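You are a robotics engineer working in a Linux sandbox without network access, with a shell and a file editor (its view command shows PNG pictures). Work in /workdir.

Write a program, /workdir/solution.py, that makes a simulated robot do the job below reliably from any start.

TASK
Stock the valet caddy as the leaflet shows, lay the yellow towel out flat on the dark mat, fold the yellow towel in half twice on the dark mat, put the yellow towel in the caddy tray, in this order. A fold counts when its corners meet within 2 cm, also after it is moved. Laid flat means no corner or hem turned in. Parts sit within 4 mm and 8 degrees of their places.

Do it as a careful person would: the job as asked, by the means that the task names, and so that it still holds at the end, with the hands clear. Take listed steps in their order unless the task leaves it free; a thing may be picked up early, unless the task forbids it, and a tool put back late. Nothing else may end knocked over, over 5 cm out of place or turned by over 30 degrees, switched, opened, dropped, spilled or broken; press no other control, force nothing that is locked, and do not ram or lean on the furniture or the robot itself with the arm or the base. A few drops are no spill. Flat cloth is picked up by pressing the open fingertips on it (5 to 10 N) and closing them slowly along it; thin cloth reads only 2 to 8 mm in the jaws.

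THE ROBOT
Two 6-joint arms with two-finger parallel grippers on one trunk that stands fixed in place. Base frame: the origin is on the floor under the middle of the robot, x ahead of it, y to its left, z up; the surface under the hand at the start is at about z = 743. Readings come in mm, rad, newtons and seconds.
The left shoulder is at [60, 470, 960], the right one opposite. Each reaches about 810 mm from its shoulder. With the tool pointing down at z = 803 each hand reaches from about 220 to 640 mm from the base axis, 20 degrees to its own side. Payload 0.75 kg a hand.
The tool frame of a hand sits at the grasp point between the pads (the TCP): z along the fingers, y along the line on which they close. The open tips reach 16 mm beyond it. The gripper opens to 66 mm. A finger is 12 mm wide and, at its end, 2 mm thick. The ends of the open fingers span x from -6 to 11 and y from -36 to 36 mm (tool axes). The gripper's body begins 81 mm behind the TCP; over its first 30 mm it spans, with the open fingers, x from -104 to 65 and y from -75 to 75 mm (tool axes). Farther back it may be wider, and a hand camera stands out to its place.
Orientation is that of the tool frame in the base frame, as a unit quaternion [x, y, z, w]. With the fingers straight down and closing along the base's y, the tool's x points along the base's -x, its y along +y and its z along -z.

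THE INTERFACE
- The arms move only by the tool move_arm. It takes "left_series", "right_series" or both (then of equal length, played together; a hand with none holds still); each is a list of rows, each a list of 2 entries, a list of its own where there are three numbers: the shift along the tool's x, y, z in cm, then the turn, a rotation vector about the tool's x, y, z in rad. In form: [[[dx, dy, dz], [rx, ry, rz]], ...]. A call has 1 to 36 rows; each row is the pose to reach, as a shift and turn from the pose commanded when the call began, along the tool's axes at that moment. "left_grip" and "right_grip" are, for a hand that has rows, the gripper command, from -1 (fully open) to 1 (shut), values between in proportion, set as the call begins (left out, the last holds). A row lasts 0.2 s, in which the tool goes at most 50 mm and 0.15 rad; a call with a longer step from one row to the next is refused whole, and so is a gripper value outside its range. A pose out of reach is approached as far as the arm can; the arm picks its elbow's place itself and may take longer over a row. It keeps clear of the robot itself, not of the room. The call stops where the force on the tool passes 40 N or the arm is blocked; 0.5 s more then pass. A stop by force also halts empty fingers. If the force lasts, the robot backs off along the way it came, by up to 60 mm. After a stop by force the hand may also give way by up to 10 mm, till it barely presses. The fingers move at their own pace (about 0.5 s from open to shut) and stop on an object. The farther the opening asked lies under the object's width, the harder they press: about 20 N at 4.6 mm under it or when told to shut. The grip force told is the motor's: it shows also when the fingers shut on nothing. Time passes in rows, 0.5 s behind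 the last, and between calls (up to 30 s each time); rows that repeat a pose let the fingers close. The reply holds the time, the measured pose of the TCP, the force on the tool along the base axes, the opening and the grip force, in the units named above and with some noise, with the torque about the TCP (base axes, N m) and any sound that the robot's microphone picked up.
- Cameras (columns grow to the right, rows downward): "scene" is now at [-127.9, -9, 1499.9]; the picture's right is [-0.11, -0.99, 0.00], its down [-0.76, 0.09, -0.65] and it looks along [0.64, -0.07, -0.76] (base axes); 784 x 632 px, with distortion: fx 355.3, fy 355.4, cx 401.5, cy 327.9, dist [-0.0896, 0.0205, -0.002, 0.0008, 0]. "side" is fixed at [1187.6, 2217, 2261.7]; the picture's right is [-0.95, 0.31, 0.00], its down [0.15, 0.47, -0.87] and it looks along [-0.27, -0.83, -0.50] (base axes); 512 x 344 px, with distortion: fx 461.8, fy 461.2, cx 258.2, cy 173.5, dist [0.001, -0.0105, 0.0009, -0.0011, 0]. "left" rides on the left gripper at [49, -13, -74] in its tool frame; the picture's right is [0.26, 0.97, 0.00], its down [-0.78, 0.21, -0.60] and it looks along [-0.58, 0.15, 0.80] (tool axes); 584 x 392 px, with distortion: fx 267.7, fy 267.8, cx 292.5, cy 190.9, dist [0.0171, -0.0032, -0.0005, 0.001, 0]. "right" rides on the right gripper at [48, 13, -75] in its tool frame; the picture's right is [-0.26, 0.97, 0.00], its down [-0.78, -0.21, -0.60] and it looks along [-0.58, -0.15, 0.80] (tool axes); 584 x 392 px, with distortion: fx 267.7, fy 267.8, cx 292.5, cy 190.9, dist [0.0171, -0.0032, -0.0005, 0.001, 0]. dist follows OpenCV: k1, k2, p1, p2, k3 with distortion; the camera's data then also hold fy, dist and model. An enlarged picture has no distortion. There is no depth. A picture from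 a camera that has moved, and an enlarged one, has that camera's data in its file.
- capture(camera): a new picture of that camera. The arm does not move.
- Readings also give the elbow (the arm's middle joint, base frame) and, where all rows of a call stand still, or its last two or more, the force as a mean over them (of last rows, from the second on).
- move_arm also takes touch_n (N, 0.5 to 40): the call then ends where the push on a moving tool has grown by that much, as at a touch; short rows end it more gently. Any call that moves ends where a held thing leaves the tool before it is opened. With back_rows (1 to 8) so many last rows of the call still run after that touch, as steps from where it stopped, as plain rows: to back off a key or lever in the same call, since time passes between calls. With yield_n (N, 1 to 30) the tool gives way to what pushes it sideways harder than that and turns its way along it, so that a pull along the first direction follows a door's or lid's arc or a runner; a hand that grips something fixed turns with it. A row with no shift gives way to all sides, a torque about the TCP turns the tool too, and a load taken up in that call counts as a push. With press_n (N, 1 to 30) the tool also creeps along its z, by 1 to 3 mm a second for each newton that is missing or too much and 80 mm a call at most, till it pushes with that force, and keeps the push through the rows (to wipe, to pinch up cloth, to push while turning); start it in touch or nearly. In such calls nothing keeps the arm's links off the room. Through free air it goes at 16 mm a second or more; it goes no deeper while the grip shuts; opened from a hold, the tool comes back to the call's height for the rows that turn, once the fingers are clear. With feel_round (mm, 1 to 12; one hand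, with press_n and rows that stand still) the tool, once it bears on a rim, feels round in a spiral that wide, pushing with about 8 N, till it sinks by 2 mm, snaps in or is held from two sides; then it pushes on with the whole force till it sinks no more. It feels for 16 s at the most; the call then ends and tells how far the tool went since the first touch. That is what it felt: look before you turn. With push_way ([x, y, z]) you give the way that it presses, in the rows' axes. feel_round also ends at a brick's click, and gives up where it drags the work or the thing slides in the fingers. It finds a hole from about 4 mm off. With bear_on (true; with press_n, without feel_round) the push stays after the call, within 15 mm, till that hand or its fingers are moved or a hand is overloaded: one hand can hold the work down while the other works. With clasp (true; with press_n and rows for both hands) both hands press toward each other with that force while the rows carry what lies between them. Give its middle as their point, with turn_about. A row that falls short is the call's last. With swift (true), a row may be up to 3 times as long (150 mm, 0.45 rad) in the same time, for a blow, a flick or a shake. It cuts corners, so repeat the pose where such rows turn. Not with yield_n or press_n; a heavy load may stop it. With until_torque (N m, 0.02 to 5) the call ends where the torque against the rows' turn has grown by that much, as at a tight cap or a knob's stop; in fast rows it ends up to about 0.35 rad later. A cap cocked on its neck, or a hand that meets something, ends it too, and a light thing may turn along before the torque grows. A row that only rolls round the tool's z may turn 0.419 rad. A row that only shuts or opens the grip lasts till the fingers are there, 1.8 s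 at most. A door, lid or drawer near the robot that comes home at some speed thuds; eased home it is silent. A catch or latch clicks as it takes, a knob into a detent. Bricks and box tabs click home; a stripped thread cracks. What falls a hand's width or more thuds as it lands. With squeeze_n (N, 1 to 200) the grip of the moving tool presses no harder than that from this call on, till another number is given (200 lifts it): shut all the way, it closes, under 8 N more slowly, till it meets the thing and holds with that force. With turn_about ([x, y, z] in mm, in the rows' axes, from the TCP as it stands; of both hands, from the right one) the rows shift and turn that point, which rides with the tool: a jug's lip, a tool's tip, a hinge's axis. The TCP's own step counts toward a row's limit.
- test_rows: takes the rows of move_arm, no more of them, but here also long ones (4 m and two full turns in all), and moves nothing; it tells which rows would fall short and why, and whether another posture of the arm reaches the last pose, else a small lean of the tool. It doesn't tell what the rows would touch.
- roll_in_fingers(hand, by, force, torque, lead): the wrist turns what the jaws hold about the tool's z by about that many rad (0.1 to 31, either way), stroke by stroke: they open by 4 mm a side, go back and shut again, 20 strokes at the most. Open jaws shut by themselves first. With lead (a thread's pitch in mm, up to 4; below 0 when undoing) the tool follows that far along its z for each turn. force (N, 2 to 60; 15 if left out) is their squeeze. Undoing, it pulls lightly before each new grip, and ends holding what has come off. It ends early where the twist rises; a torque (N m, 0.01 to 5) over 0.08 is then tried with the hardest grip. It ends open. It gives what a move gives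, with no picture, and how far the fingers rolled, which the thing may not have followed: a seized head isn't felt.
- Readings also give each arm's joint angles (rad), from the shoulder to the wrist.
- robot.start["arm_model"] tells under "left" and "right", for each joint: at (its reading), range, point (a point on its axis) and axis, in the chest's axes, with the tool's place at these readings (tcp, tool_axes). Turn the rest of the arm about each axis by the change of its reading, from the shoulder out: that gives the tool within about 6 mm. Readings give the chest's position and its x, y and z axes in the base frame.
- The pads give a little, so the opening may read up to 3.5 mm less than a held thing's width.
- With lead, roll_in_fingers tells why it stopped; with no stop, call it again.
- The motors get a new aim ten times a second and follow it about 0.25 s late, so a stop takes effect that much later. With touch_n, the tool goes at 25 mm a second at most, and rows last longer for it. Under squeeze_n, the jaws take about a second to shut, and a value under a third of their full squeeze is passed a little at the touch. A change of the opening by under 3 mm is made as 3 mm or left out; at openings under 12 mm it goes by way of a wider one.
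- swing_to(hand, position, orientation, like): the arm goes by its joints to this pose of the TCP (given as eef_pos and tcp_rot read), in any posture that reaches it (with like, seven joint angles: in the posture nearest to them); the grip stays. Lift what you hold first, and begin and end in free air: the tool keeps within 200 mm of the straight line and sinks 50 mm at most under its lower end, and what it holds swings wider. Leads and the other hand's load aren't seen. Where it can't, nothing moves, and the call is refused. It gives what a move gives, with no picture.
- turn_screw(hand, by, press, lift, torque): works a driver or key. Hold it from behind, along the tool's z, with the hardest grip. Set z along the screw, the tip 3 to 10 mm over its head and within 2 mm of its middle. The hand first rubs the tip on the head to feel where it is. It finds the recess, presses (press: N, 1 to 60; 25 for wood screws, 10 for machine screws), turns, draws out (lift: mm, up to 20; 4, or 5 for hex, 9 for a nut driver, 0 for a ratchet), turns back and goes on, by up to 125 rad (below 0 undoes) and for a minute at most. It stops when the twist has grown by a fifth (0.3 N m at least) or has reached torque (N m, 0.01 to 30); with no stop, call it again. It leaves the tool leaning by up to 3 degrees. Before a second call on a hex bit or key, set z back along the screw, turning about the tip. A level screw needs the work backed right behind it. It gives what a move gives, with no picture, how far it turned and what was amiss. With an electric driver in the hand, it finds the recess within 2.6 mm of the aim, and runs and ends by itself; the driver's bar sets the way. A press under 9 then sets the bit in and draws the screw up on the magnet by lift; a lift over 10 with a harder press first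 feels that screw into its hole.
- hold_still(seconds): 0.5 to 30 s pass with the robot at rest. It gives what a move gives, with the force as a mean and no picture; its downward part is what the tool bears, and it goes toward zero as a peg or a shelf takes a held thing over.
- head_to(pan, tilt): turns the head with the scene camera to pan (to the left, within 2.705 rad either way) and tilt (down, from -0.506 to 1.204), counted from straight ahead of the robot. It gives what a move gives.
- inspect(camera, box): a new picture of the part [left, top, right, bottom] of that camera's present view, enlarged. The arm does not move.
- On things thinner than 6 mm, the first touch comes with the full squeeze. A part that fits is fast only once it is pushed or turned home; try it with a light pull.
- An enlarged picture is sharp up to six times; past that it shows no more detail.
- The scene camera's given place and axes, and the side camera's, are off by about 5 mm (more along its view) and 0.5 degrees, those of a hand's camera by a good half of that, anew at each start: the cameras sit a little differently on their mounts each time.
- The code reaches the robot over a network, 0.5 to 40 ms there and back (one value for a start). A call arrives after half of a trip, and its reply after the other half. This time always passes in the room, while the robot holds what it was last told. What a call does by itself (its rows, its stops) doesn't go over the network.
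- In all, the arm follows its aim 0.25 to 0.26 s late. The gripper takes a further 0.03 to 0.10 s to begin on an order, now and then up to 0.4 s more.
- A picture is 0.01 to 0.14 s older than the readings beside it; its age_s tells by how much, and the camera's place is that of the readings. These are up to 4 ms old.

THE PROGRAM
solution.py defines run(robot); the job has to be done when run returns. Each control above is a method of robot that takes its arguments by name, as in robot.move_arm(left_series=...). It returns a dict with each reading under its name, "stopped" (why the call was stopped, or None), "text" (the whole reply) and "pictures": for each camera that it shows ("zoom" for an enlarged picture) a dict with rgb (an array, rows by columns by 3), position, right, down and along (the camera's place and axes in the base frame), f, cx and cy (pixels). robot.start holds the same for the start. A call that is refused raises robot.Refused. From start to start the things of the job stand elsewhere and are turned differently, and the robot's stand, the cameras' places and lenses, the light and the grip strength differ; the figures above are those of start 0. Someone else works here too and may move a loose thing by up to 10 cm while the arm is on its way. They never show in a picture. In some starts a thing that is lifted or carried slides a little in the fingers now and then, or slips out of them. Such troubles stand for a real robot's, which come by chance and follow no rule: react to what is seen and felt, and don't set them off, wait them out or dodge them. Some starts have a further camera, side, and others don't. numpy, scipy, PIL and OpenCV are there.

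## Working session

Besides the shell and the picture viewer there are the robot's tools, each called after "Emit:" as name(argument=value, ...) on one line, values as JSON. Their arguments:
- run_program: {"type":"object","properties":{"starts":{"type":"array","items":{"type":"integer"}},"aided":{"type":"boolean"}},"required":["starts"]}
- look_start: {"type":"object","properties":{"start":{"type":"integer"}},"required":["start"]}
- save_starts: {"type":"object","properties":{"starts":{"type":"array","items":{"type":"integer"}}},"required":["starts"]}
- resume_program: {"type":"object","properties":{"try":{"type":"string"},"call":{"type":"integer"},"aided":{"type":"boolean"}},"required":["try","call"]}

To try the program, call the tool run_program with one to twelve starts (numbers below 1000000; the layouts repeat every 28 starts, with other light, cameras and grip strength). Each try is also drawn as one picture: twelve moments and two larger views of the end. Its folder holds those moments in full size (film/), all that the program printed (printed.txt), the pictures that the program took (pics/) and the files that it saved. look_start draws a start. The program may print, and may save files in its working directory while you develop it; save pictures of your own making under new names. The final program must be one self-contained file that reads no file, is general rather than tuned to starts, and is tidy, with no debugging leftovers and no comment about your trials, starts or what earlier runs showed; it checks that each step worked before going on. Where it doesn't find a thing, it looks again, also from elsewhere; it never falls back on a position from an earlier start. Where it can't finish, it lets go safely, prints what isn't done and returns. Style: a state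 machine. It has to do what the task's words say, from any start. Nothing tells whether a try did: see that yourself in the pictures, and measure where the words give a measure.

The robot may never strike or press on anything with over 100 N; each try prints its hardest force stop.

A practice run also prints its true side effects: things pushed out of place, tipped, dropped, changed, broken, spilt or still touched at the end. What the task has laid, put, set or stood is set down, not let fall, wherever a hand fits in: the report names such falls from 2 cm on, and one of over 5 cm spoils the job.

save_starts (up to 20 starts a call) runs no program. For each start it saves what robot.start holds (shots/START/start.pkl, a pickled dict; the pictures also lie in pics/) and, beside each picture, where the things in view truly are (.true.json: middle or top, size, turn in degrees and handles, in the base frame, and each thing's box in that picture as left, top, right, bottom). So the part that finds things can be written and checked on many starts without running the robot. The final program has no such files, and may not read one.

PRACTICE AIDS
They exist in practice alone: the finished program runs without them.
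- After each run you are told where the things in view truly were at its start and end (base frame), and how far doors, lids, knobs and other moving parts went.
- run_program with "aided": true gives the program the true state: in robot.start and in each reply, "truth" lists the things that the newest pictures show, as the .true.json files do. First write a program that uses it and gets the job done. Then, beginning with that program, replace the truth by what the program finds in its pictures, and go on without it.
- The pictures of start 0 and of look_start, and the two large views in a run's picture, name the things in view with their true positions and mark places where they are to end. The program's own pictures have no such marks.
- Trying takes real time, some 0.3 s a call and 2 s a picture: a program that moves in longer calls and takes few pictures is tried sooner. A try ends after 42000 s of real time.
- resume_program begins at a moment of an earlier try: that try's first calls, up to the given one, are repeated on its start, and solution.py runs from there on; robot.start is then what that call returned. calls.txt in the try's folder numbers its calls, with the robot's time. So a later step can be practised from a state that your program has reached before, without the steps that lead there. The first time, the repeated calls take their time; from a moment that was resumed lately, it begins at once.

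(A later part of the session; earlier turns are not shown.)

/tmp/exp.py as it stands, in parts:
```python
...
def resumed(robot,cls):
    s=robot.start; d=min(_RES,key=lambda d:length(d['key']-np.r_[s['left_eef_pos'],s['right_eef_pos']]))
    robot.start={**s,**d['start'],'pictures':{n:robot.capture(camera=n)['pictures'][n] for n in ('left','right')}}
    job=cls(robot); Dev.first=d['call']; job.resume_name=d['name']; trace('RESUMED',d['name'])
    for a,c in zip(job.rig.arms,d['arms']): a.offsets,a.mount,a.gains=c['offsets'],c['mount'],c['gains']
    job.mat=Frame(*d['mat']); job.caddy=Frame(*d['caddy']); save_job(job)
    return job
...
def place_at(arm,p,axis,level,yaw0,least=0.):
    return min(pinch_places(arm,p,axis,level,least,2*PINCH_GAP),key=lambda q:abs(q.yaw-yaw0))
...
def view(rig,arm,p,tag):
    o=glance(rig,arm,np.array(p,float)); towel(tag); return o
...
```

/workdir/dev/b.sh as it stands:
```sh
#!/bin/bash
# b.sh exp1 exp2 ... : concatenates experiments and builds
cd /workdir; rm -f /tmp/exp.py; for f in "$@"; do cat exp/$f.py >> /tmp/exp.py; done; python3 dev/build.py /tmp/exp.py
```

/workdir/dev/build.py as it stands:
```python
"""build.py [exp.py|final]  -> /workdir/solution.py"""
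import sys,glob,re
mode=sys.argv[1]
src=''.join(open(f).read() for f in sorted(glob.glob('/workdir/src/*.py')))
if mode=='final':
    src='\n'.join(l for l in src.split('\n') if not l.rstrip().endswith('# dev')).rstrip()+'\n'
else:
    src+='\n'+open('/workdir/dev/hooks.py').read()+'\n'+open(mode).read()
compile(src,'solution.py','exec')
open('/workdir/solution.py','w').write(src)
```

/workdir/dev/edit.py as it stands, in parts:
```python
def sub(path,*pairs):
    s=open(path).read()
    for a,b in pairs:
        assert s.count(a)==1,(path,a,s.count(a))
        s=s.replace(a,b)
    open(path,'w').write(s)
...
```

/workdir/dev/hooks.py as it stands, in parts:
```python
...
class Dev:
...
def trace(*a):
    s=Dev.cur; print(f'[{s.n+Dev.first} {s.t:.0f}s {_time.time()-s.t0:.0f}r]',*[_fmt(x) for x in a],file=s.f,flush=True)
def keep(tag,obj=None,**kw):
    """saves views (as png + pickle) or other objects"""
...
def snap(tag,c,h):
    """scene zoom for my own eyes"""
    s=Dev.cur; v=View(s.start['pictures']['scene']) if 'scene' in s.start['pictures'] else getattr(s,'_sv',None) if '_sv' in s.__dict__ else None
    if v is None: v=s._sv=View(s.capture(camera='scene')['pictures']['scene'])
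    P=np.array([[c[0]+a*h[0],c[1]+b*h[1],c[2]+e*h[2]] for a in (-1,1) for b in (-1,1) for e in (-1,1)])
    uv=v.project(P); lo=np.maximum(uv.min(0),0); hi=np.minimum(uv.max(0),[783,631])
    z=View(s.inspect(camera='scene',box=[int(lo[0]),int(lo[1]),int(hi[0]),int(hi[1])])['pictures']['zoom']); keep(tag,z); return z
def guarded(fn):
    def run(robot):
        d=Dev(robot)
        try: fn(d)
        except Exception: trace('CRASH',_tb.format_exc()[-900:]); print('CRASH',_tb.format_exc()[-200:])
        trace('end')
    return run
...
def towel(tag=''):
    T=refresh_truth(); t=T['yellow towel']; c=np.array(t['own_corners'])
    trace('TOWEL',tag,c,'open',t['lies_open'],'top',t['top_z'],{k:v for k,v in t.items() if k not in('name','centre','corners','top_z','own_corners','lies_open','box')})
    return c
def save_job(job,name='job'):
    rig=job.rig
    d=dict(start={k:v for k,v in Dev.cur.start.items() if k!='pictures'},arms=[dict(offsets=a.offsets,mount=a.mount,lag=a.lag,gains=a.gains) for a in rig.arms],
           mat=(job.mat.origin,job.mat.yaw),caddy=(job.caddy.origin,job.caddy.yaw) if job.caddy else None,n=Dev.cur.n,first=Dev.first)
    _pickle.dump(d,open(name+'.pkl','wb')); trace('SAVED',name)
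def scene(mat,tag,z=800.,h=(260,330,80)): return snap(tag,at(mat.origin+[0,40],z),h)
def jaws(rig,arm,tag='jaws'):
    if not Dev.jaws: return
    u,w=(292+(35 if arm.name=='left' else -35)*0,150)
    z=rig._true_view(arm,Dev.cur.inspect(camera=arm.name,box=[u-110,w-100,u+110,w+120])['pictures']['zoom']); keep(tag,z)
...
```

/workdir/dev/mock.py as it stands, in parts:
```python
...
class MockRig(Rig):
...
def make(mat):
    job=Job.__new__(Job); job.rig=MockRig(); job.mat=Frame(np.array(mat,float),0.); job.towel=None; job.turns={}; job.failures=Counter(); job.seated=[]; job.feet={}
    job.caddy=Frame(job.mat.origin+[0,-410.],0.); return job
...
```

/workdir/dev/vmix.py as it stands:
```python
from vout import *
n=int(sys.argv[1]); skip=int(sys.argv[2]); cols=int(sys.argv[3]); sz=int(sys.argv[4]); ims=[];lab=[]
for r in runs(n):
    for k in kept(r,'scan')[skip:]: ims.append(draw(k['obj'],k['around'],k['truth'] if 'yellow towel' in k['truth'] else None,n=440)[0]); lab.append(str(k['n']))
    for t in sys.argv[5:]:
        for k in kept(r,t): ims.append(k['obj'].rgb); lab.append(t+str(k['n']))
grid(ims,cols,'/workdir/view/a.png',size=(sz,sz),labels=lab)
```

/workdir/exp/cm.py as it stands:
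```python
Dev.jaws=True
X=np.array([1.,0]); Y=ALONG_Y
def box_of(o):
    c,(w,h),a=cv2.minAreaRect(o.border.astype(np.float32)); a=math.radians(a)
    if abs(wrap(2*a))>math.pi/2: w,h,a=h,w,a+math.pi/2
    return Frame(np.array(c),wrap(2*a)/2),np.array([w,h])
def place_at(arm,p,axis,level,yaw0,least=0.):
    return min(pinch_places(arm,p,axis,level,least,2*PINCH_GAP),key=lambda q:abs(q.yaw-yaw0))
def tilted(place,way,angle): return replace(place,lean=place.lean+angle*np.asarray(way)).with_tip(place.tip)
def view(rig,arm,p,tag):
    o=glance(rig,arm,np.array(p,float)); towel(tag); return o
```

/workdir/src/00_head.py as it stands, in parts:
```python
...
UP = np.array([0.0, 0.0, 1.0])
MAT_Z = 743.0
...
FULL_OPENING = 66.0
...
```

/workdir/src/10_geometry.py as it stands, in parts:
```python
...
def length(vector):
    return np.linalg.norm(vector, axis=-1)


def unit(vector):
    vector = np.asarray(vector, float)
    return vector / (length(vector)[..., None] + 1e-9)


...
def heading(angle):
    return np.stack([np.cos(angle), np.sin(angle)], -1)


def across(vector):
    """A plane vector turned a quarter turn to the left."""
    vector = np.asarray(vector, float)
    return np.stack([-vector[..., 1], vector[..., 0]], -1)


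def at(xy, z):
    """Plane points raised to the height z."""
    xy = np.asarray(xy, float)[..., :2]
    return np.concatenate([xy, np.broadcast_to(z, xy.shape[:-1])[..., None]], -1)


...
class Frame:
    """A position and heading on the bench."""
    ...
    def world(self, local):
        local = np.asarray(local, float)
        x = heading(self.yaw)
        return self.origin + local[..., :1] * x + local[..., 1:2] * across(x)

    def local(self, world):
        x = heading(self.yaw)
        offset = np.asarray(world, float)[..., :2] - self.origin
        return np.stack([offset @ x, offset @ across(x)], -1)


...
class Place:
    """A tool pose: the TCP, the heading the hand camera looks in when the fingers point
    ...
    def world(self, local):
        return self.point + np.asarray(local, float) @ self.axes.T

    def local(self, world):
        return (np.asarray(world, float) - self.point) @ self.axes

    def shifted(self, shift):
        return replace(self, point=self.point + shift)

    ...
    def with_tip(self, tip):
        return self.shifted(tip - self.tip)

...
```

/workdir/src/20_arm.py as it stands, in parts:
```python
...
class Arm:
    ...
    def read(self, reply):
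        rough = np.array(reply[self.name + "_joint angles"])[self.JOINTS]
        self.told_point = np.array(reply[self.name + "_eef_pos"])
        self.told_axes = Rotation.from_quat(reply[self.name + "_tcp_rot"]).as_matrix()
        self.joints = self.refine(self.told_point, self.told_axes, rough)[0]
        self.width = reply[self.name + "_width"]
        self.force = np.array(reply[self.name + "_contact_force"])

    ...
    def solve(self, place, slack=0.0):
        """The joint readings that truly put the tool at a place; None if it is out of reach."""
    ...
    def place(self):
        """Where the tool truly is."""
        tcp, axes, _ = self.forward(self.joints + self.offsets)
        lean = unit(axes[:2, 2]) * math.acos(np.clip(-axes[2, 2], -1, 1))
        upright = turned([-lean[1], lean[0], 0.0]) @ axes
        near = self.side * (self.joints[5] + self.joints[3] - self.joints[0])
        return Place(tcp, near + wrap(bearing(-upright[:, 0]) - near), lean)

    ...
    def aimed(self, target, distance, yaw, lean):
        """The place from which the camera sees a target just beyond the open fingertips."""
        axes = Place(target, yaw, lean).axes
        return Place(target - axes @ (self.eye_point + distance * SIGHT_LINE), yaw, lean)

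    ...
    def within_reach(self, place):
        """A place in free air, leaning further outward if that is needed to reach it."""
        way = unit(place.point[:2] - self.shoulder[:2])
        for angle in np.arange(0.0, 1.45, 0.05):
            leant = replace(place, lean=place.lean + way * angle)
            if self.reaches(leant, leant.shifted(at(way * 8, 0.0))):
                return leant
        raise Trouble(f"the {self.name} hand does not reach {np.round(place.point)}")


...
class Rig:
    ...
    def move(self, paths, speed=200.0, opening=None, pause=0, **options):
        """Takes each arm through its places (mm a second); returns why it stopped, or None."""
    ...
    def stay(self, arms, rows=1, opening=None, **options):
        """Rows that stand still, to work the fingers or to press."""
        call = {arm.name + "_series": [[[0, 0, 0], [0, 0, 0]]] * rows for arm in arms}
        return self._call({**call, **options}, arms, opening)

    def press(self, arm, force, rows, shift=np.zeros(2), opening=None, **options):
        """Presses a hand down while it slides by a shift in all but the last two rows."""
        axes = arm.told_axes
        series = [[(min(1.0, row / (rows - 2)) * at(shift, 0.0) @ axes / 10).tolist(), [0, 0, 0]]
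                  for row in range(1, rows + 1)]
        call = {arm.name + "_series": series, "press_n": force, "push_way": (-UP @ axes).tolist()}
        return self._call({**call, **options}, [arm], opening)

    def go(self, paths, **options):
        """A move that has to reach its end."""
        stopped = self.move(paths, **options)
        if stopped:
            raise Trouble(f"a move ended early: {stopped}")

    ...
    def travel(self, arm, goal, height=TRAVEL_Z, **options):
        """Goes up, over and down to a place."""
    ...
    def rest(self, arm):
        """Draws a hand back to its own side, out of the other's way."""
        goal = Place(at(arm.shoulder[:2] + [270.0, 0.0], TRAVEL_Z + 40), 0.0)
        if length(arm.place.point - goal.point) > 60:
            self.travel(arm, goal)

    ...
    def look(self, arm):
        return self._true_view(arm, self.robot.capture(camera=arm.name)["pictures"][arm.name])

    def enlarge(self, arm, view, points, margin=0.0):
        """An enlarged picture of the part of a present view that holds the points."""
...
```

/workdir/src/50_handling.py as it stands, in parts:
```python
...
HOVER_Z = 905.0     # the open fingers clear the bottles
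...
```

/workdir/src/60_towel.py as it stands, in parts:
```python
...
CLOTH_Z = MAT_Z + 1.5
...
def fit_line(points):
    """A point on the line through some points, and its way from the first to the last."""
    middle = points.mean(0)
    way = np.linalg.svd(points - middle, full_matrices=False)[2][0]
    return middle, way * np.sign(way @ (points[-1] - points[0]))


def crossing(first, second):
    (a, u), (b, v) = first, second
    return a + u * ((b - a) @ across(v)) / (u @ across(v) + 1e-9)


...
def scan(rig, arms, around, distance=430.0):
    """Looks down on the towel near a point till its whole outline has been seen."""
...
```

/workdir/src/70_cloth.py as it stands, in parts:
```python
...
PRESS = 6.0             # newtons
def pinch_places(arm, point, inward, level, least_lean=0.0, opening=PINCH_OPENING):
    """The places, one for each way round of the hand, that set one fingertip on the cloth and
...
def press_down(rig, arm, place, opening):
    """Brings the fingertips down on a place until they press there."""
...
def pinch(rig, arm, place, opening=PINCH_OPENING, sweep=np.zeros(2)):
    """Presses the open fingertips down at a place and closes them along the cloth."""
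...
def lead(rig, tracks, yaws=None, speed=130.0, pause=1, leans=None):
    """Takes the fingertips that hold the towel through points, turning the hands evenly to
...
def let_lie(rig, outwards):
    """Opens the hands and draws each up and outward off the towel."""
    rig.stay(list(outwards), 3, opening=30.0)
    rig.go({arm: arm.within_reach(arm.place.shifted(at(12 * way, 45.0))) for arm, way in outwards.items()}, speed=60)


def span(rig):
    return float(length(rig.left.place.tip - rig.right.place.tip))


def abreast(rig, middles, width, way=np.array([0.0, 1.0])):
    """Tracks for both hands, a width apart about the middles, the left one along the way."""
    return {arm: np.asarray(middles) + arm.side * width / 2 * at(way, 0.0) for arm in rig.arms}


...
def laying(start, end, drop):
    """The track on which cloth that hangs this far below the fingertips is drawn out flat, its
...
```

```bash
cd /workdir && cat > exp/s5.py <<'E'
def main(robot):
    job=resumed(robot,Job); rig=job.rig; L,R=rig.arms; rig.rest(L)
    def trial(arm,p,force,op,rows=7):
        pl=place_at(arm,np.array(p,float),Y,CLOTH_Z+1.5,0.)
        press_down(rig,arm,pl,op); rig.press(arm,force,rows=10); trace('hard',arm.place.tip-pl.tip,arm.force)
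        for o in np.linspace(op,0,4)[1:]: rig.press(arm,force,rows=4,opening=float(o),squeeze_n=200)
        rig.press(arm,force,rows=3); trace('closed',arm.place.tip-pl.tip,arm.width)
        rig.go({arm:arm.place.with_tip(at(arm.place.tip,MAT_Z+35))},speed=50,pause=1); jaws(rig,arm); towel('up'); trace('w',arm.width)
        snap('p_hang',at(np.array(p,float),760),(70,90,30))
        rig.go({arm:arm.place.with_tip(at(arm.place.tip,MAT_Z+6))},speed=50); rig.stay([arm],3,opening=op); rig.go({arm:arm.place.shifted(50*UP)},speed=80)
    trial(R,[322,-105],14,56.)
    trial(R,[335,55],26,56.)
    view(rig,R,[385,-10],'end')
run=guarded(main)
E
dev/b.sh res cm s5
```

```text
(no output)
```

Emit:
resume_program(try="025_start3", call=551, aided=true)

```text
start 3: the program ran to its end; ended at 923 s after 45 calls; force stops 0; side effects: none; picture: runs/027_start3/film.png
truly, at the start (base frame, mm): valet caddy middle [388.0, -419.0, 760.0], turned -96.0 degrees; glass cleaner bottle middle [223.0, 265.0, 800.0], turned 141.0 degrees; wax bottle middle [310.0, 257.0, 800.0], turned -130.0 degrees; wheel cleaner bottle middle [218.0, 481.0, 800.0], turned -55.0 degrees; touch-up paint stick middle [288.0, 331.0, 782.0], turned -143.0 degrees; lacquer stick middle [192.0, 346.0, 782.0], turned 170.0 degrees; door seal stick middle [320.0, 520.0, 782.0], turned -83.0 degrees; lock oil stick middle [383.0, 431.0, 782.0], turned 105.0 degrees; yellow towel middle [491.0, 307.0, 760.0], its own corners [[504.0, 342.0, 741.0], [582.0, 278.0, 774.0], [580.0, 320.0, 769.0], [343.0, 269.0, 742.0]], 28% lying open; dark mat top [385.0, -10.0, 743.0], turned -90.0 degrees; caddy tray top [329.0, -413.0, 744.0], turned -96.0 degrees
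truly, at the end (base frame, mm): valet caddy middle [388.0, -419.0, 760.0], turned -96.0 degrees; glass cleaner bottle middle [520.0, -364.0, 808.0], turned 83.0 degrees; wax bottle middle [515.0, -432.0, 808.0], turned 149.0 degrees; wheel cleaner bottle middle [507.0, -499.0, 808.0], turned -136.0 degrees; touch-up paint stick middle [463.0, -350.0, 790.0], turned 108.0 degrees; lacquer stick middle [458.0, -399.0, 790.0], turned -147.0 degrees; door seal stick middle [453.0, -451.0, 790.0], turned 128.0 degrees; lock oil stick middle [449.0, -502.0, 790.0], turned -16.0 degrees; yellow towel middle [373.0, -8.0, 748.0], its own corners [[334.0, 138.0, 744.0], [309.0, -165.0, 744.0], [291.0, -145.0, 744.0], [320.0, 111.0, 763.0]], 45% lying open; dark mat top [385.0, -10.0, 743.0], turned -90.0 degrees; caddy tray top [329.0, -413.0, 744.0], turned -96.0 degrees; valet leaflet middle [777.0, -117.0, 873.0], turned -90.0 degrees
```

```bash
cd /workdir && cut -c1-200 runs/027_start3/log.txt | grep -v down; cd dev; python3 vmix.py 27 0 3 420 p_hang jaws
```

```text
[553 862s 1r] RESUMED 025_start3:551
[553 862s 1r] SAVED job
[560 878s 28r]   pressed [-1.19,-1.35,-0.23] [-6.5,-8.0,11.3] [-1.32,1.31]
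[561 881s 43r] hard [-1.09,-1.25,-0.33] [-7.7,-9.8,17.4]
[563 884s 58r]    ! move_arm stopped in row 2 (right hand): the held thing left the tool; the commanded pose is now the measured one
[565 887s 74r] closed [2.51,2.03,-0.06] 8.10
[568 889s 82r] TOWEL up [[338.0,139.0,744.0],[309.0,-166.0,744.0],[297.0,-123.0,744.0],[314.0,116.0,763.0]] open 0.44 top 789.00 {}
[568 889s 82r] w 7.80
[579 903s 119r]   pressed [2.28,-1.76,0.98] [5.8,8.8,8.9] [-1.46,4.16]
[580 905s 130r] hard [5.1,2.8,0.1] [-10.9,-19.6,30.2]
[582 908s 145r]    ! move_arm stopped in row 2 (right hand): the held thing left the tool; the commanded pose is now the measured one
[584 912s 163r] closed [17.6,18.2,0.4] 2.40
[587 914s 172r] TOWEL up [[334.0,138.0,744.0],[309.0,-165.0,744.0],[291.0,-145.0,744.0],[323.0,105.0,763.0]] open 0.45 top 765.00 {}
[587 914s 172r] w 2.40
[596 923s 193r] TOWEL end [[334.0,138.0,744.0],[309.0,-165.0,744.0],[291.0,-145.0,744.0],[320.0,111.0,763.0]] open 0.45 top 773.00 {}
[596 923s 193r] end
```

View /workdir/view/a.png

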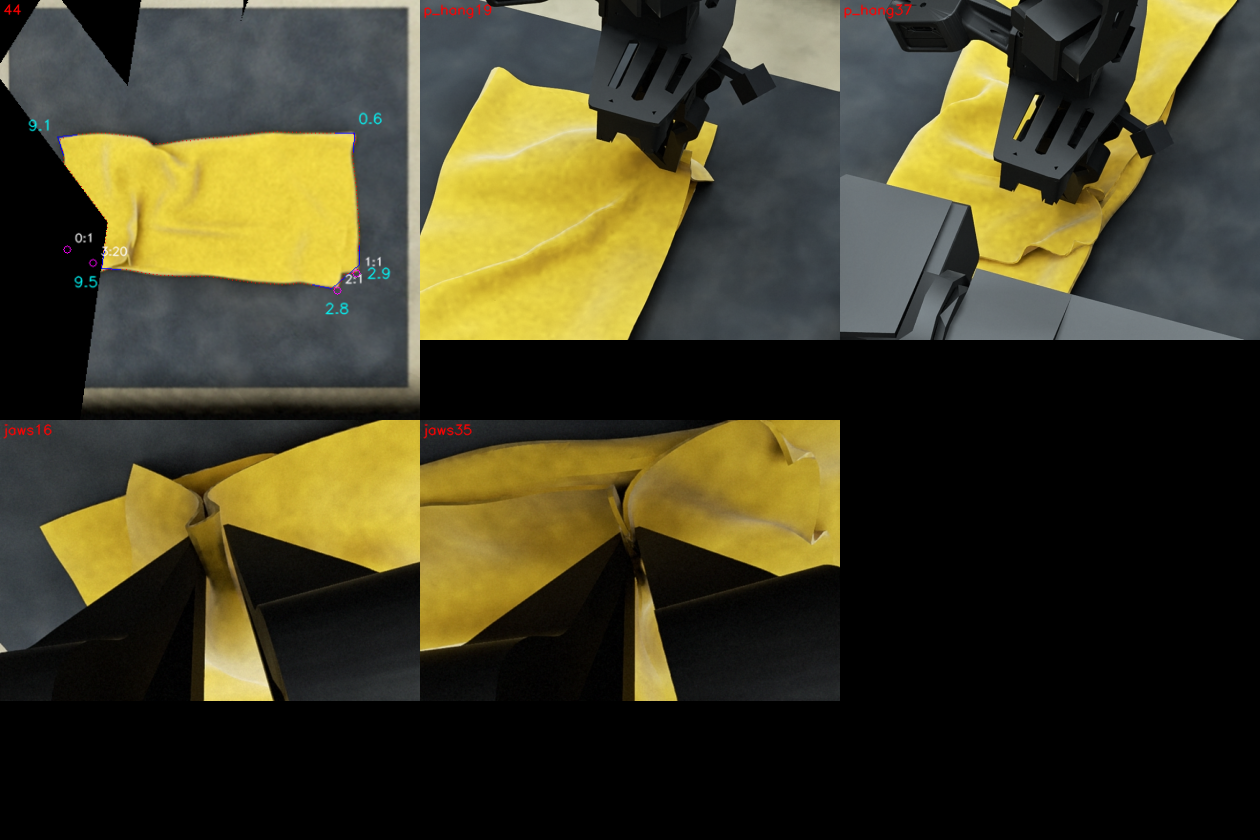

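```bash
cd /workdir && cat >> exp/cm.py <<'E'
def quad_of(o,F,sz):
    """lines of the four edges in box order: +x,+y,-x,-y ; returns corners (++,-+,--,+-)"""
    loc=F.local(o.border); lines=[]
    for ax,sg in ((0,1),(1,1),(0,-1),(1,-1)):
        m=(sg*loc[:,ax]>sz[ax]/2-35)&(np.abs(loc[:,1-ax])<sz[1-ax]/2-36)
        P=o.border[m]; P=P[np.argsort(loc[m,1-ax])]; lines.append(fit_line(P))
    return np.array([crossing(lines[i],lines[(i+1)%4]) for i in range(4)])
def fold_dist(c):
    d=length(c[:,None]-c[None]); return np.round(d[np.triu_indices(4,1)])
E
cat > exp/s6.py <<'E'
def main(robot):
    job=resumed(robot,Job); rig=job.rig; L,R=rig.arms; OP=48.; Dev.jaws=False
    F=Frame(np.array([405.2,5.6]),0.05); sz=np.array([318.,316.])
    ax=heading(F.yaw); ay=across(ax)
    rig.rest(L); rig.rest(R)
    for arm,sg in ((R,1),(L,-1)):
        pl=place_at(arm,F.world([sg*(sz[0]/2-24),0]),ay,CLOTH_Z,0.); trace(arm.name,pl.yaw,pl.lean); pinch(rig,arm,pl,OP)
    drop=sz[1]/2-OP/2; top=MAT_Z+drop+15; w=span(rig)-2; mid=(L.place.tip+R.place.tip)/2
    start=np.array([405.,100]); end=start-[0,drop+30]
    lead(rig,abreast(rig,[at(mid[:2],top),at(start,top)],w,-X),pause=3,speed=100); towel('hangf1')
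    lead(rig,abreast(rig,laying(start,end,drop),w,-X),speed=90); towel('laid')
    let_lie(rig,{L:-Y,R:-Y}); o=scan(rig,rig.arms,np.array([405.,0])); c=towel('fold1'); F,sz=box_of(o); trace('box',F.origin,F.yaw,sz,o.area,quad_of(o,F,sz),fold_dist(c)); save_job(job)
run=guarded(main)
E
cd dev && python3 mkres.py 025_start3:522 && cd .. && dev/b.sh res cm s6
```

```text
(no output)
```

Emit:
resume_program(try="025_start3", call=522, aided=true)

```text
start 3: the program ran to its end; ended at 808 s after 3 calls; force stops 0; side effects: none; picture: runs/028_start3/film.png
truly, at the start (base frame, mm): valet caddy middle [388.0, -419.0, 760.0], turned -96.0 degrees; glass cleaner bottle middle [223.0, 265.0, 800.0], turned 141.0 degrees; wax bottle middle [310.0, 257.0, 800.0], turned -130.0 degrees; wheel cleaner bottle middle [218.0, 481.0, 800.0], turned -55.0 degrees; touch-up paint stick middle [288.0, 331.0, 782.0], turned -143.0 degrees; lacquer stick middle [192.0, 346.0, 782.0], turned 170.0 degrees; door seal stick middle [320.0, 520.0, 782.0], turned -83.0 degrees; lock oil stick middle [383.0, 431.0, 782.0], turned 105.0 degrees; yellow towel middle [491.0, 307.0, 760.0], its own corners [[504.0, 342.0, 741.0], [582.0, 278.0, 774.0], [580.0, 320.0, 769.0], [343.0, 269.0, 742.0]], 28% lying open; dark mat top [385.0, -10.0, 743.0], turned -90.0 degrees; caddy tray top [329.0, -413.0, 744.0], turned -96.0 degrees
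truly, at the end (base frame, mm): valet caddy middle [388.0, -419.0, 760.0], turned -96.0 degrees; glass cleaner bottle middle [520.0, -364.0, 808.0], turned 83.0 degrees; wax bottle middle [515.0, -432.0, 808.0], turned 149.0 degrees; wheel cleaner bottle middle [507.0, -499.0, 808.0], turned -136.0 degrees; touch-up paint stick middle [463.0, -350.0, 790.0], turned 108.0 degrees; lacquer stick middle [458.0, -399.0, 790.0], turned -147.0 degrees; door seal stick middle [453.0, -451.0, 790.0], turned 128.0 degrees; lock oil stick middle [449.0, -502.0, 790.0], turned -16.0 degrees; yellow towel middle [404.0, 4.0, 746.0], its own corners [[551.0, 156.0, 744.0], [565.0, -138.0, 756.0], [253.0, -159.0, 744.0], [269.0, 140.0, 744.0]], 93% lying open; dark mat top [385.0, -10.0, 743.0], turned -90.0 degrees; caddy tray top [329.0, -413.0, 744.0], turned -96.0 degrees
CRASH (rig,arm,pl,OP)
  File "solution.py", line 1872, in place_at
    return min(pinch_places(arm,p,axis,level,least,2*PINCH_GAP),key=lambda q:abs(q.yaw-yaw0))
ValueError: min() iterable argument is empty
```

```bash
cd /workdir && cat dev/mock.py dev/lib.py | head -90; cat dev/build.py
```

```text
"""kinematic dry run: reach and exceptions only"""
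from lib import *
import lib
S0=start(0) if callable(start) else None
class MockRig(Rig):
    def __init__(s):
        super().__init__(FakeRobot(S0)); s.polys=[]; s.log=[]; s.maxlean=0; s.moves=0; s.taut=1e9
        for a in s.arms: a.width=66.
        s.pic={a:S0['pictures'][a.name] for a in s.arms}; s.eyes={a:a.eye(View(s.pic[a])) for a in s.arms}
    def move(s,paths,speed=200.,opening=None,pause=0,**o):
        paths={a:p if isinstance(p,list) else [p] for a,p in paths.items()}
        for a,steps in s._steps(paths,speed).items():
            pl=[a.solve(q,slack=0.1) for q in steps]
            if any(j is None for j in pl): raise Trouble(f'way out of {a.name} reach {[np.round(q.point) for q,j in zip(steps,pl) if j is None][0]}')
            a.joints=pl[-1]; a.told_point,a.told_axes,_=a.forward(a.joints)
            if opening is not None: a.width=max(opening,2.5)
            s.maxlean=max(s.maxlean,*[length(q.lean) for q in steps])
        s.moves+=1; pull=max(0,span(s)-s.taut)*0.6; w=unit(s.right.place.tip-s.left.place.tip); s.left.force=pull*w; s.right.force=-pull*w
    def stay(s,arms,rows=1,opening=None,**o):
        for a in arms:
            if opening is not None: a.width=max(opening,2.5)
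            if 'press_n' in o: a.force=np.array([0,0,9.])
    def wait(s,t): pass
    def allows(s,a,p): return True
    def look(s,a):
        v=View(s.pic[a]); v.origin,v.axes=a.camera(a.joints,s.eyes[a],a.offsets,a.mount); v.rgb=np.full_like(v.rgb,70)
        for P in s.polys:
            P=np.array(P,float); Q=np.vstack([np.linspace(p,q,20) for p,q in zip(P,np.roll(P,-1,0))])
            cv2.fillPoly(v.rgb,[(v.project(at(Q,CLOTH_Z)).clip(-3000,3000)*8).astype(np.int32)],(220,190,40),cv2.LINE_AA,3)
        return v.behind([a.place.world(o) for o in a.finger_outlines()])
for n in ('towel','scene','save_job','report'): setattr(lib,n,lambda *a,**k:None)
def make(mat):
    job=Job.__new__(Job); job.rig=MockRig(); job.mat=Frame(np.array(mat,float),0.); job.towel=None; job.turns={}; job.failures=Counter(); job.seated=[]; job.feet={}
    job.caddy=Frame(job.mat.origin+[0,-410.],0.); return job
MATS=[(385,-10),(385,40),(435,-110),(435,40),(485,-110),(485,-160)]
"""offline access to the program's code and to kept data"""
import glob,pickle,sys,os,json
import numpy as np, cv2
sys.path.insert(0,'/workdir/dev')
from common import truth,start,loadpic,grid
np.set_printoptions(linewidth=200,suppress=True,precision=2)
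def trace(*a): pass
def keep(*a,**k): pass
for _f in sorted(glob.glob('/workdir/src/*.py')): exec(compile(open(_f).read(),_f,'exec'),globals())
def unpack(o):
    if isinstance(o,tuple) and len(o)==2 and isinstance(o[0],str):
        if o[0]=='View':
            v=View.__new__(View); v.__dict__.update(o[1]); v.rgb=cv2.imdecode(v.rgb,1); v.free=cv2.imdecode(v.free,0)>0; return v
        if o[0] in('Frame','Place'): return globals()[o[0]](**o[1])
    if isinstance(o,list): return [unpack(x) for x in o]
    if isinstance(o,dict): return {k:unpack(x) for k,x in o.items()}
    return o
def load(f): return unpack(pickle.load(open(f,'rb')))
def kept(run,tag): return [load(f) for f in sorted(glob.glob(f'{run}/dbg/*_{tag}.pkl'))]
def calls(run):
    out=[]; f=open(run+'/calls.pkl','rb')
    while True:
        try: out.append(pickle.load(f))
        except Exception: return out
def runs(n): return sorted(glob.glob(f'/workdir/runs/{n:03d}_*'),key=lambda r:int(r.split('start')[-1].split('_')[0]) if r.split('start')[-1].split('_')[0].isdigit() else 0)
class FakeRobot:
    def __init__(s,st): s.start=st
"""build.py [exp.py|final]  -> /workdir/solution.py"""
import sys,glob,re
mode=sys.argv[1]
src=''.join(open(f).read() for f in sorted(glob.glob('/workdir/src/*.py')))
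if mode=='final':
    src='\n'.join(l for l in src.split('\n') if not l.rstrip().endswith('# dev')).rstrip()+'\n'
else:
    src+='\n'+open('/workdir/dev/hooks.py').read()+'\n'+open(mode).read()
compile(src,'solution.py','exec')
open('/workdir/solution.py','w').write(src)
```

```bash
cd /workdir/dev && cat > t.py <<'E'
from mock import *
job=make((385,-10)); L,R=job.rig.arms
# min lean (about closing axis) for R, for closing direction angle a
print('rows x, cols y; R hand; min lean for closing along y | x')
for ang in (math.pi/2,0):
  print('closing',ang)
  for x in (260,300,400,450,500,540,580,620):
    row=[]
    for y in (-160,-100,-50,0,50,100,150):
        P=pinch_places(R,np.array([x,y],float),heading(ang),CLOTH_Z,0,8.)
        row.append('%4.2f'%min(length(p.lean) for p in P) if P else '  - ')
    print(x,*row)
print(R.home_points, R.home_tcp)
E
python3 t.py
```

```text
rows x, cols y; R hand; min lean for closing along y | x
closing 1.5707963267948966
260 0.00 0.00 0.00 0.00 0.00 0.30   - 
300 0.00 0.00 0.00 0.00 0.00   -    - 
400 0.00 0.00 0.00 0.00 0.35   -    - 
450 0.00 0.00 0.00 0.20   -    -    - 
500 0.00 0.00 0.15 0.45   -    -    - 
540 0.00 0.15 0.35   -    -    -    - 
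580 0.10 0.30 0.60   -    -    -    - 
620 0.30 0.55   -    -    -    -    - 
closing 0
260 0.00 0.00 0.00 0.00 0.00 0.10 0.35
300 0.00 0.00 0.00 0.00 0.00 0.20 0.45
400 0.00 0.00 0.00 0.00 0.20 0.50   - 
450 0.00 0.00 0.00 0.15 0.40   -    - 
500 0.00 0.00 0.15 0.40   -    -    - 
540 0.00 0.15 0.45   -    -    -    - 
580 0.20 0.55   -    -    -    -    - 
620   -    -    -    -    -    -    - 
[[  60.  -470.   912.2]
 [  60.  -470.   960.2]
 [ 146.9 -360.  1232. ]
 [ 270.1 -203.9 1210.8]
 [ 331.7 -125.8 1200.2]
 [ 330.6 -127.2 1095.5]] [ 329.7 -128.4 1000.5]
```

```bash
cd /workdir && cat > exp/s6.py <<'E'
def main(robot):
    job=resumed(robot,Job); rig=job.rig; L,R=rig.arms; OP=48.; Dev.jaws=False
    F=Frame(np.array([405.2,5.6]),0.05); sz=np.array([318.,316.])
    for arm in rig.arms: pinch(rig,arm,place_at(arm,F.world([0,arm.side*(sz[1]/2-24)]),heading(F.yaw),CLOTH_Z,-arm.side*1.57),OP)
    drop=sz[0]/2-OP/2; top=MAT_Z+drop+20; w=span(rig)-2; mid=(L.place.tip+R.place.tip)/2
    start=np.array([390.,-100]); end=start+[0,drop+30]
    lead(rig,abreast(rig,[at(mid[:2],top)],w),speed=100)
    ang=np.linspace(math.pi/2,math.pi,7)[1:]; mids=np.linspace(at(mid[:2],top),at(start,top),7)[1:]
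    lead(rig,{a:mids+a.side*w/2*at(heading(ang),0.) for a in rig.arms},{L:0.,R:math.pi},pause=4,speed=120); towel('hangf1'); trace(L.place.tip,R.place.tip,L.place.lean,R.place.lean)
    lead(rig,abreast(rig,laying(start,end,drop),w,-X),speed=90); towel('laid'); trace(L.place.tip,R.place.tip,L.place.lean,R.place.lean)
    let_lie(rig,{L:Y,R:0*Y}); o=scan(rig,rig.arms,np.array([390.,0])); c=towel('fold1'); F,sz=box_of(o); trace('box',F.origin,F.yaw,sz,o.area,quad_of(o,F,sz),fold_dist(c)); save_job(job)
run=guarded(main)
E
cat > dev/dry.py <<'E'
"""dry.py exp : kinematic dry run of an experiment's main on the mock"""
from mock import *
import lib
g=vars(lib); job=make((385,-10))
class Dev: jaws=False
g.update(Dev=Dev,resumed=lambda r,c:job,guarded=lambda f:f,jaws=lambda *a,**k:None,snap=lambda *a,**k:None,towel=lambda *a,**k:np.zeros((4,3)),trace=lambda *a:print(*a) if '-v' in sys.argv else None)
MockRig.press=lambda s,arm,force,rows,shift=np.zeros(2),opening=None,**o:s.stay([arm],rows,opening,press_n=force)
job.rig.polys=[eval(sys.argv[2])] if len(sys.argv)>2 and sys.argv[2][0]=='[' else [[[310,-80],[470,-80],[470,80],[310,80]]]
exec(open('/workdir/exp/cm.py').read(),g); exec(open(f'/workdir/exp/{sys.argv[1]}.py').read(),g); g['main'](None); print('ok maxlean',job.rig.maxlean)
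E
cd dev && python3 dry.py s6 2>&1 | tail -3 && cd .. && dev/b.sh res cm s6
```

```text
ok maxlean 0.8500000012115082
```

Emit:
resume_program(try="025_start3", call=522, aided=true)

```text
start 3: the program ran to its end; ended at 869 s after 31 calls; force stops 0; side effects: none; picture: runs/029_start3/film.png
truly, at the start (base frame, mm): valet caddy middle [388.0, -419.0, 760.0], turned -96.0 degrees; glass cleaner bottle middle [223.0, 265.0, 800.0], turned 141.0 degrees; wax bottle middle [310.0, 257.0, 800.0], turned -130.0 degrees; wheel cleaner bottle middle [218.0, 481.0, 800.0], turned -55.0 degrees; touch-up paint stick middle [288.0, 331.0, 782.0], turned -143.0 degrees; lacquer stick middle [192.0, 346.0, 782.0], turned 170.0 degrees; door seal stick middle [320.0, 520.0, 782.0], turned -83.0 degrees; lock oil stick middle [383.0, 431.0, 782.0], turned 105.0 degrees; yellow towel middle [491.0, 307.0, 760.0], its own corners [[504.0, 342.0, 741.0], [582.0, 278.0, 774.0], [580.0, 320.0, 769.0], [343.0, 269.0, 742.0]], 28% lying open; dark mat top [385.0, -10.0, 743.0], turned -90.0 degrees; caddy tray top [329.0, -413.0, 744.0], turned -96.0 degrees
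truly, at the end (base frame, mm): valet caddy middle [388.0, -419.0, 760.0], turned -96.0 degrees; glass cleaner bottle middle [520.0, -364.0, 808.0], turned 83.0 degrees; wax bottle middle [515.0, -432.0, 808.0], turned 149.0 degrees; wheel cleaner bottle middle [507.0, -499.0, 808.0], turned -136.0 degrees; touch-up paint stick middle [463.0, -350.0, 790.0], turned 108.0 degrees; lacquer stick middle [458.0, -399.0, 790.0], turned -147.0 degrees; door seal stick middle [453.0, -451.0, 790.0], turned 128.0 degrees; lock oil stick middle [449.0, -502.0, 790.0], turned -16.0 degrees; yellow towel middle [398.0, -2.0, 748.0], its own corners [[249.0, -51.0, 744.0], [560.0, -57.0, 744.0], [554.0, -74.0, 744.0], [251.0, -49.0, 761.0]], 47% lying open; dark mat top [385.0, -10.0, 743.0], turned -90.0 degrees; caddy tray top [329.0, -413.0, 744.0], turned -96.0 degrees
```

```bash
cd /workdir && cut -c1-220 runs/029_start3/log.txt | grep -vE "down|pressed"; cd dev; python3 vmix.py 29 0 2 500
```

```text
[524 805s 1r] RESUMED 025_start3:522
[524 805s 1r] SAVED job
[531 823s 30r]   pinched [-0.08,-1.08,0.53] 1.90
[539 839s 86r]   pinched [3.68,2.47,0.69] 2.40
[543 848s 121r] TOWEL hangf1 [[250.0,-56.0,744.0],[547.0,-72.0,757.0],[550.0,-87.0,750.0],[251.0,-104.0,777.0]] open 0.15 top 908.00 {}
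[543 848s 121r] [259.8,-101.1,896.4] [522.5,-97.4,894.4] [0.07,-0.19] [0.11,0.09]
[545 852s 140r] TOWEL laid [[248.0,-51.0,744.0],[560.0,-57.0,744.0],[554.0,-74.0,744.0],[251.0,-49.0,762.0]] open 0.46 top 772.00 {}
[545 852s 140r] [257.7,65.7,749.5] [523.2,64.4,751.7] [-0.0,-0.01] [0.53,0.61]
[553 868s 172r] TOWEL fold1 [[249.0,-51.0,744.0],[560.0,-57.0,744.0],[554.0,-74.0,744.0],[251.0,-49.0,761.0]] open 0.47 top 771.00 {}
[553 868s 172r] box [400.6,-1.1] 0.02 [325.2,161.3] 48663.00 [[551.4,80.1],[245.5,70.1],[237.6,-77.1],[566.3,-79.7]] [311.0,306.0,17.0,18.0,310.0,305.0]
[553 868s 172r] SAVED job
[553 868s 172r] end
```

View /workdir/view/a.png

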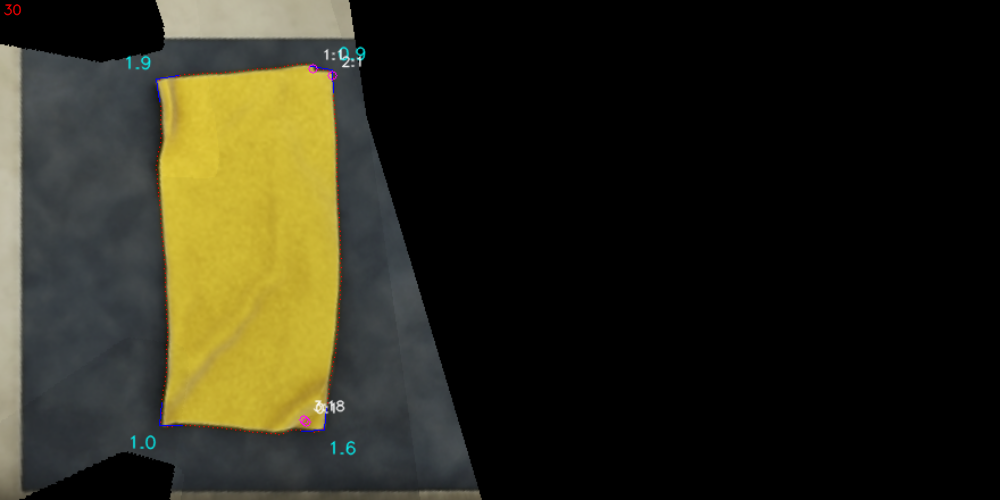

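```bash
cd /workdir && cat >> exp/cm.py <<'E'
def closeup(rig,arm,p,yaw,lean,dist=150,half=35,tag='close'):
    pl=arm.aimed(np.array(p,float),dist,yaw,np.array(lean,float)); rig.travel(arm,pl,height=HOVER_Z+20,opening=FULL_OPENING,pause=2)
    v=rig.look(arm); P=np.array(p)+half*np.array([[1,1,0],[1,-1,0],[-1,1,0],[-1,-1,0],[0,0,.6]]); keep(tag,rig.enlarge(arm,v,P))
E
cat > exp/s7.py <<'E'
def main(robot):
    job=resumed(robot,Job); rig=job.rig; L,R=rig.arms; OP=48.; Dev.jaws=True
    rig.rest(L); closeup(rig,R,[258,-50,752],1.57,[0,0.3]); closeup(rig,R,[258,-50,752],2.9,[-0.3,0.1])
    xm=402.; ye=-85.; ys=72.
    A=place_at(L,np.array([xm-3,ys-20]),X,CLOTH_Z+1.5,-1.57,0.55); B=place_at(R,np.array([xm,ye+20]),X,CLOTH_Z+3,1.57,0.55)
    press_down(rig,L,A,OP); press_down(rig,R,B,OP); jaws(rig,R)
    rig.press(R,PRESS,rows=8,shift=40*Y); trace('peeled',R.place.tip); jaws(rig,R)
    rig.go({R:R.place.shifted(16*UP)},speed=50); B=B.shifted(at(12*Y,0.))
    rig.go({R:B.shifted(12*UP)},speed=50,pause=2); jaws(rig,R); rig.move({R:R.place.with_tip(B.tip+3*UP)},speed=40,pause=2)
    rig.press(R,PRESS,rows=8); trace('B',R.place.tip-B.tip,R.force); jaws(rig,R); towel('peeled')
    for a in (R,L): rig.press(a,PRESS,rows=7,opening=0.,squeeze_n=18); trace('closed',a.place.tip,a.width)
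    jaws(rig,R); jaws(rig,L)
    drop=155-24; top=MAT_Z+drop+25; w=span(rig); mid=(L.place.tip+R.place.tip)/2; ln={L:-0.55*Y,R:0.55*Y}
    start=np.array([470.,0]); end=start-[drop+35,0]
    lead(rig,abreast(rig,[at(mid[:2],top),at(start,top)],w),pause=3,speed=90,leans=ln); towel('hangf2'); scene(job.mat,'p_hang',830.,(150,150,100))
    lead(rig,abreast(rig,laying(start,end,drop),w),speed=80,leans={a:ln[a]+0.3*X for a in rig.arms}); towel('laid'); trace(L.place.tip,R.place.tip)
    let_lie(rig,{L:-X+Y,R:-X-Y}); o=scan(rig,rig.arms,np.array([390.,0]),330); c=towel('fold2'); F,sz=box_of(o); trace('box',F.origin,F.yaw,sz,o.area,fold_dist(c)); save_job(job)
run=guarded(main)
E
cd dev && python3 dry.py s7 2>&1 | tail -3 && python3 mkres.py 029_start3:553 && cd .. && dev/b.sh res cm s7
```

```text
    reply = self.robot.inspect(camera=arm.name, box=[int(v) for v in (*low, *high)])
            ^^^^^^^^^^^^^^^^^^
AttributeError: 'FakeRobot' object has no attribute 'inspect'
```

```bash
cd /workdir/dev && sed -i 's/^job.rig.polys/MockRig.enlarge=lambda s,a,v,*x:v\njob.rig.polys/' dry.py && python3 dry.py s7 2>&1 | tail -3
```

```text
  File "/workdir/src/20_arm.py", line 143, in within_reach
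    raise Trouble(f"the {self.name} hand does not reach {np.round(place.point)}")
lib.Trouble: the left hand does not reach [331.  61. 810.]
```

```bash
cd /workdir/dev && python3 - <<'E'
import edit
print(open('edit.py').read())
E
cat > t.py <<'E'
from mock import *
job=make((385,-10)); L,R=job.rig.arms
for x,y,z in ((331,61,760),(331,61,810),(400,60,760),(400,60,900),(470,60,900),(260,60,760)):
  for ln in ((0,-.55),(.3,-.55),(0,-.4),(-.3,-.55)):
    j=L.solve(Place(np.array([x,y,z+14.]),-1.57,np.array(ln)),slack=3); print((x,y,z),ln,None if j is None else np.round(j,2))
E
python3 t.py
```

```text
def sub(path,*pairs):
    s=open(path).read()
    for a,b in pairs:
        assert s.count(a)==1,(path,a,s.count(a))
        s=s.replace(a,b)
    open(path,'w').write(s)
def between(path,first,last,text):
    s=open(path).read(); a=s.index(first); b=s.index(last,a) if last else len(s)
    open(path,'w').write(s[:a]+text+s[b:])

(331, 61, 760) (0, -0.55) [ 0.84  0.59  1.86  0.96  0.44 -1.56]
(331, 61, 760) (0.3, -0.55) [ 0.96  0.55  2.   -1.11 -0.07  0.51]
(331, 61, 760) (0, -0.4) [ 0.89  0.6   1.77  0.52  0.51 -1.11]
(331, 61, 760) (-0.3, -0.55) [ 0.75  0.7   1.67  0.89  0.82 -1.46]
(331, 61, 810) (0, -0.55) [ 0.84  0.47  1.85  0.78  0.52 -1.36]
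(331, 61, 810) (0.3, -0.55) [ 0.96  0.42  2.    0.58  0.12 -1.16]
(331, 61, 810) (0, -0.4) [ 0.89  0.49  1.76  0.44  0.62 -1.01]
(331, 61, 810) (-0.3, -0.55) [ 0.75  0.59  1.67  0.82  0.89 -1.35]
(400, 60, 760) (0, -0.55) [ 0.73  0.7   1.63  0.8   0.57 -1.47]
(400, 60, 760) (0.3, -0.55) [ 0.83  0.64  1.81  1.04  0.17 -1.74]
(400, 60, 760) (0, -0.4) [ 0.77  0.72  1.53  0.47  0.66 -1.14]
(400, 60, 760) (-0.3, -0.55) [ 0.66  0.84  1.39  0.78  0.97 -1.38]
(400, 60, 900) (0, -0.55) [ 0.73  0.44  1.54  0.55  0.85 -1.14]
(400, 60, 900) (0.3, -0.55) [ 0.83  0.34  1.74  0.32  0.47 -0.99]
(400, 60, 900) (0, -0.4) [ 0.77  0.48  1.43  0.34  0.97 -0.95]
(400, 60, 900) (-0.3, -0.55) [ 0.66  0.6   1.31  0.67  1.21 -1.15]
(470, 60, 900) (0, -0.55) [ 0.64  0.62  1.23  0.52  1.   -1.15]
(470, 60, 900) (0.3, -0.55) [ 0.72  0.49  1.49  0.37  0.59 -1.11]
(470, 60, 900) (0, -0.4) [ 0.68  0.67  1.1   0.34  1.13 -1.  ]
(470, 60, 900) (-0.3, -0.55) [ 0.58  0.83  0.89  0.63  1.41 -1.09]
(260, 60, 760) (0, -0.55) [ 0.99  0.51  2.04  1.19  0.31 -1.68]
(260, 60, 760) (0.3, -0.55) [ 1.13  0.49  2.15  0.31 -0.12 -0.76]
(260, 60, 760) (0, -0.4) [ 1.03  0.52  1.95  0.56  0.39 -1.03]
(260, 60, 760) (-0.3, -0.55) [ 0.88  0.6   1.89  1.04  0.68 -1.54]
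```

```bash
cd /workdir/dev && python3 - <<'E'
from edit import *
sub('../src/20_arm.py',('''leaning further outward if that is needed to reach it."""
        way = unit(place.point[:2] - self.shoulder[:2])
        for angle in np.arange(0.0, 1.45, 0.05):''','''leaning further out or in if that is needed to reach it."""
        way = unit(place.point[:2] - self.shoulder[:2])
        for angle in sorted(0.05 * np.arange(-10, 29), key=lambda angle: abs(angle - 0.01)):'''))
sub('../exp/s7.py',("start=np.array([470.,0]); end=start-[drop+35,0]","start=np.array([305.,0]); end=start+[drop+35,0]"),("ln[a]+0.3*X","ln[a]-0.3*X"),("{L:-X+Y,R:-X-Y}","{L:X+Y,R:X-Y}"))
E
python3 dry.py s7 2>&1 | tail -3; cd ..; dev/b.sh res cm s7
```

```text
ok maxlean 0.658348495189441
```

Emit:
resume_program(try="029_start3", call=553, aided=true)

```text
start 3: the program ran to its end; ended at 926 s after 37 calls; force stops 0; side effects: valet towel is still touched; picture: runs/030_start3/film.png
truly, at the start (base frame, mm): valet caddy middle [388.0, -419.0, 760.0], turned -96.0 degrees; glass cleaner bottle middle [223.0, 265.0, 800.0], turned 141.0 degrees; wax bottle middle [310.0, 257.0, 800.0], turned -130.0 degrees; wheel cleaner bottle middle [218.0, 481.0, 800.0], turned -55.0 degrees; touch-up paint stick middle [288.0, 331.0, 782.0], turned -143.0 degrees; lacquer stick middle [192.0, 346.0, 782.0], turned 170.0 degrees; door seal stick middle [320.0, 520.0, 782.0], turned -83.0 degrees; lock oil stick middle [383.0, 431.0, 782.0], turned 105.0 degrees; yellow towel middle [491.0, 307.0, 760.0], its own corners [[504.0, 342.0, 741.0], [582.0, 278.0, 774.0], [580.0, 320.0, 769.0], [343.0, 269.0, 742.0]], 28% lying open; dark mat top [385.0, -10.0, 743.0], turned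 -90.0 degrees; caddy tray top [329.0, -413.0, 744.0], turned -96.0 degrees
truly, at the end (base frame, mm): valet caddy middle [388.0, -419.0, 760.0], turned -96.0 degrees; glass cleaner bottle middle [520.0, -364.0, 808.0], turned 83.0 degrees; wax bottle middle [515.0, -432.0, 808.0], turned 149.0 degrees; wheel cleaner bottle middle [507.0, -499.0, 808.0], turned -136.0 degrees; touch-up paint stick middle [463.0, -350.0, 790.0], turned 108.0 degrees; lacquer stick middle [458.0, -399.0, 790.0], turned -147.0 degrees; door seal stick middle [453.0, -451.0, 790.0], turned 128.0 degrees; lock oil stick middle [449.0, -502.0, 790.0], turned -16.0 degrees; yellow towel middle [316.0, 40.0, 809.0], its own corners [[288.0, -11.0, 746.0], [401.0, 27.0, 744.0], [379.0, -21.0, 744.0], [287.0, 8.0, 746.0]], 15% lying open; dark mat top [385.0, -10.0, 743.0], turned -90.0 degrees; caddy tray top [329.0, -413.0, 744.0], turned -96.0 degrees
CRASH ^^^^^^^^^^^^^^^^^^^^^^^^^^^^^^^^^^^^^^^^^^^
  File "solution.py", line 1390, in lead
    raise Trouble("the towel slipped out of the fingers")
<run_path>.Trouble: the towel slipped out of the fingers
```

```bash
cd /workdir && cut -c1-220 runs/030_start3/log.txt | grep -vE "down|pressed" | head -14; cd dev; python3 vmix.py 30 0 4 390 close jaws
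```

```text
[555 869s 1r] RESUMED 029_start3:553
[555 869s 1r] SAVED job
[577 907s 89r] peeled [406.3,-29.3,750.6]
[583 913s 112r] B [-3.39,-1.79,1.23] [-2.2,-2.7,8.6]
[585 913s 113r] TOWEL peeled [[258.0,-55.0,744.0],[556.0,-59.0,744.0],[541.0,-76.0,744.0],[259.0,-52.0,763.0]] open 0.41 top 775.00 {}
[586 918s 127r] closed [401.3,-56.5,748.7] 0.00
[587 922s 145r] closed [397.9,51.9,750.3] 1.90
[590 926s 160r] CRASH Traceback (most recent call last):
  File "solution.py", line 1831, in run
    try: fn(d)
         ~~^^^
  File "solution.py", line 1902, in main
    lead(rig,abreast(rig,[at(mid[:2],top),at(start,top)],w),pause=3,speed=90,leans=ln); towel('hangf2'); scene(job.mat,'p_hang',830.,(150,150,100))
    ~~~~^^^^^^^^^^^^^^^^^^^^^^^^^^^^^^^^^^^^^^^^^^^^^^^^^^^^^^^^^^^^^^^^^^^^^^^^^^^^^^
```

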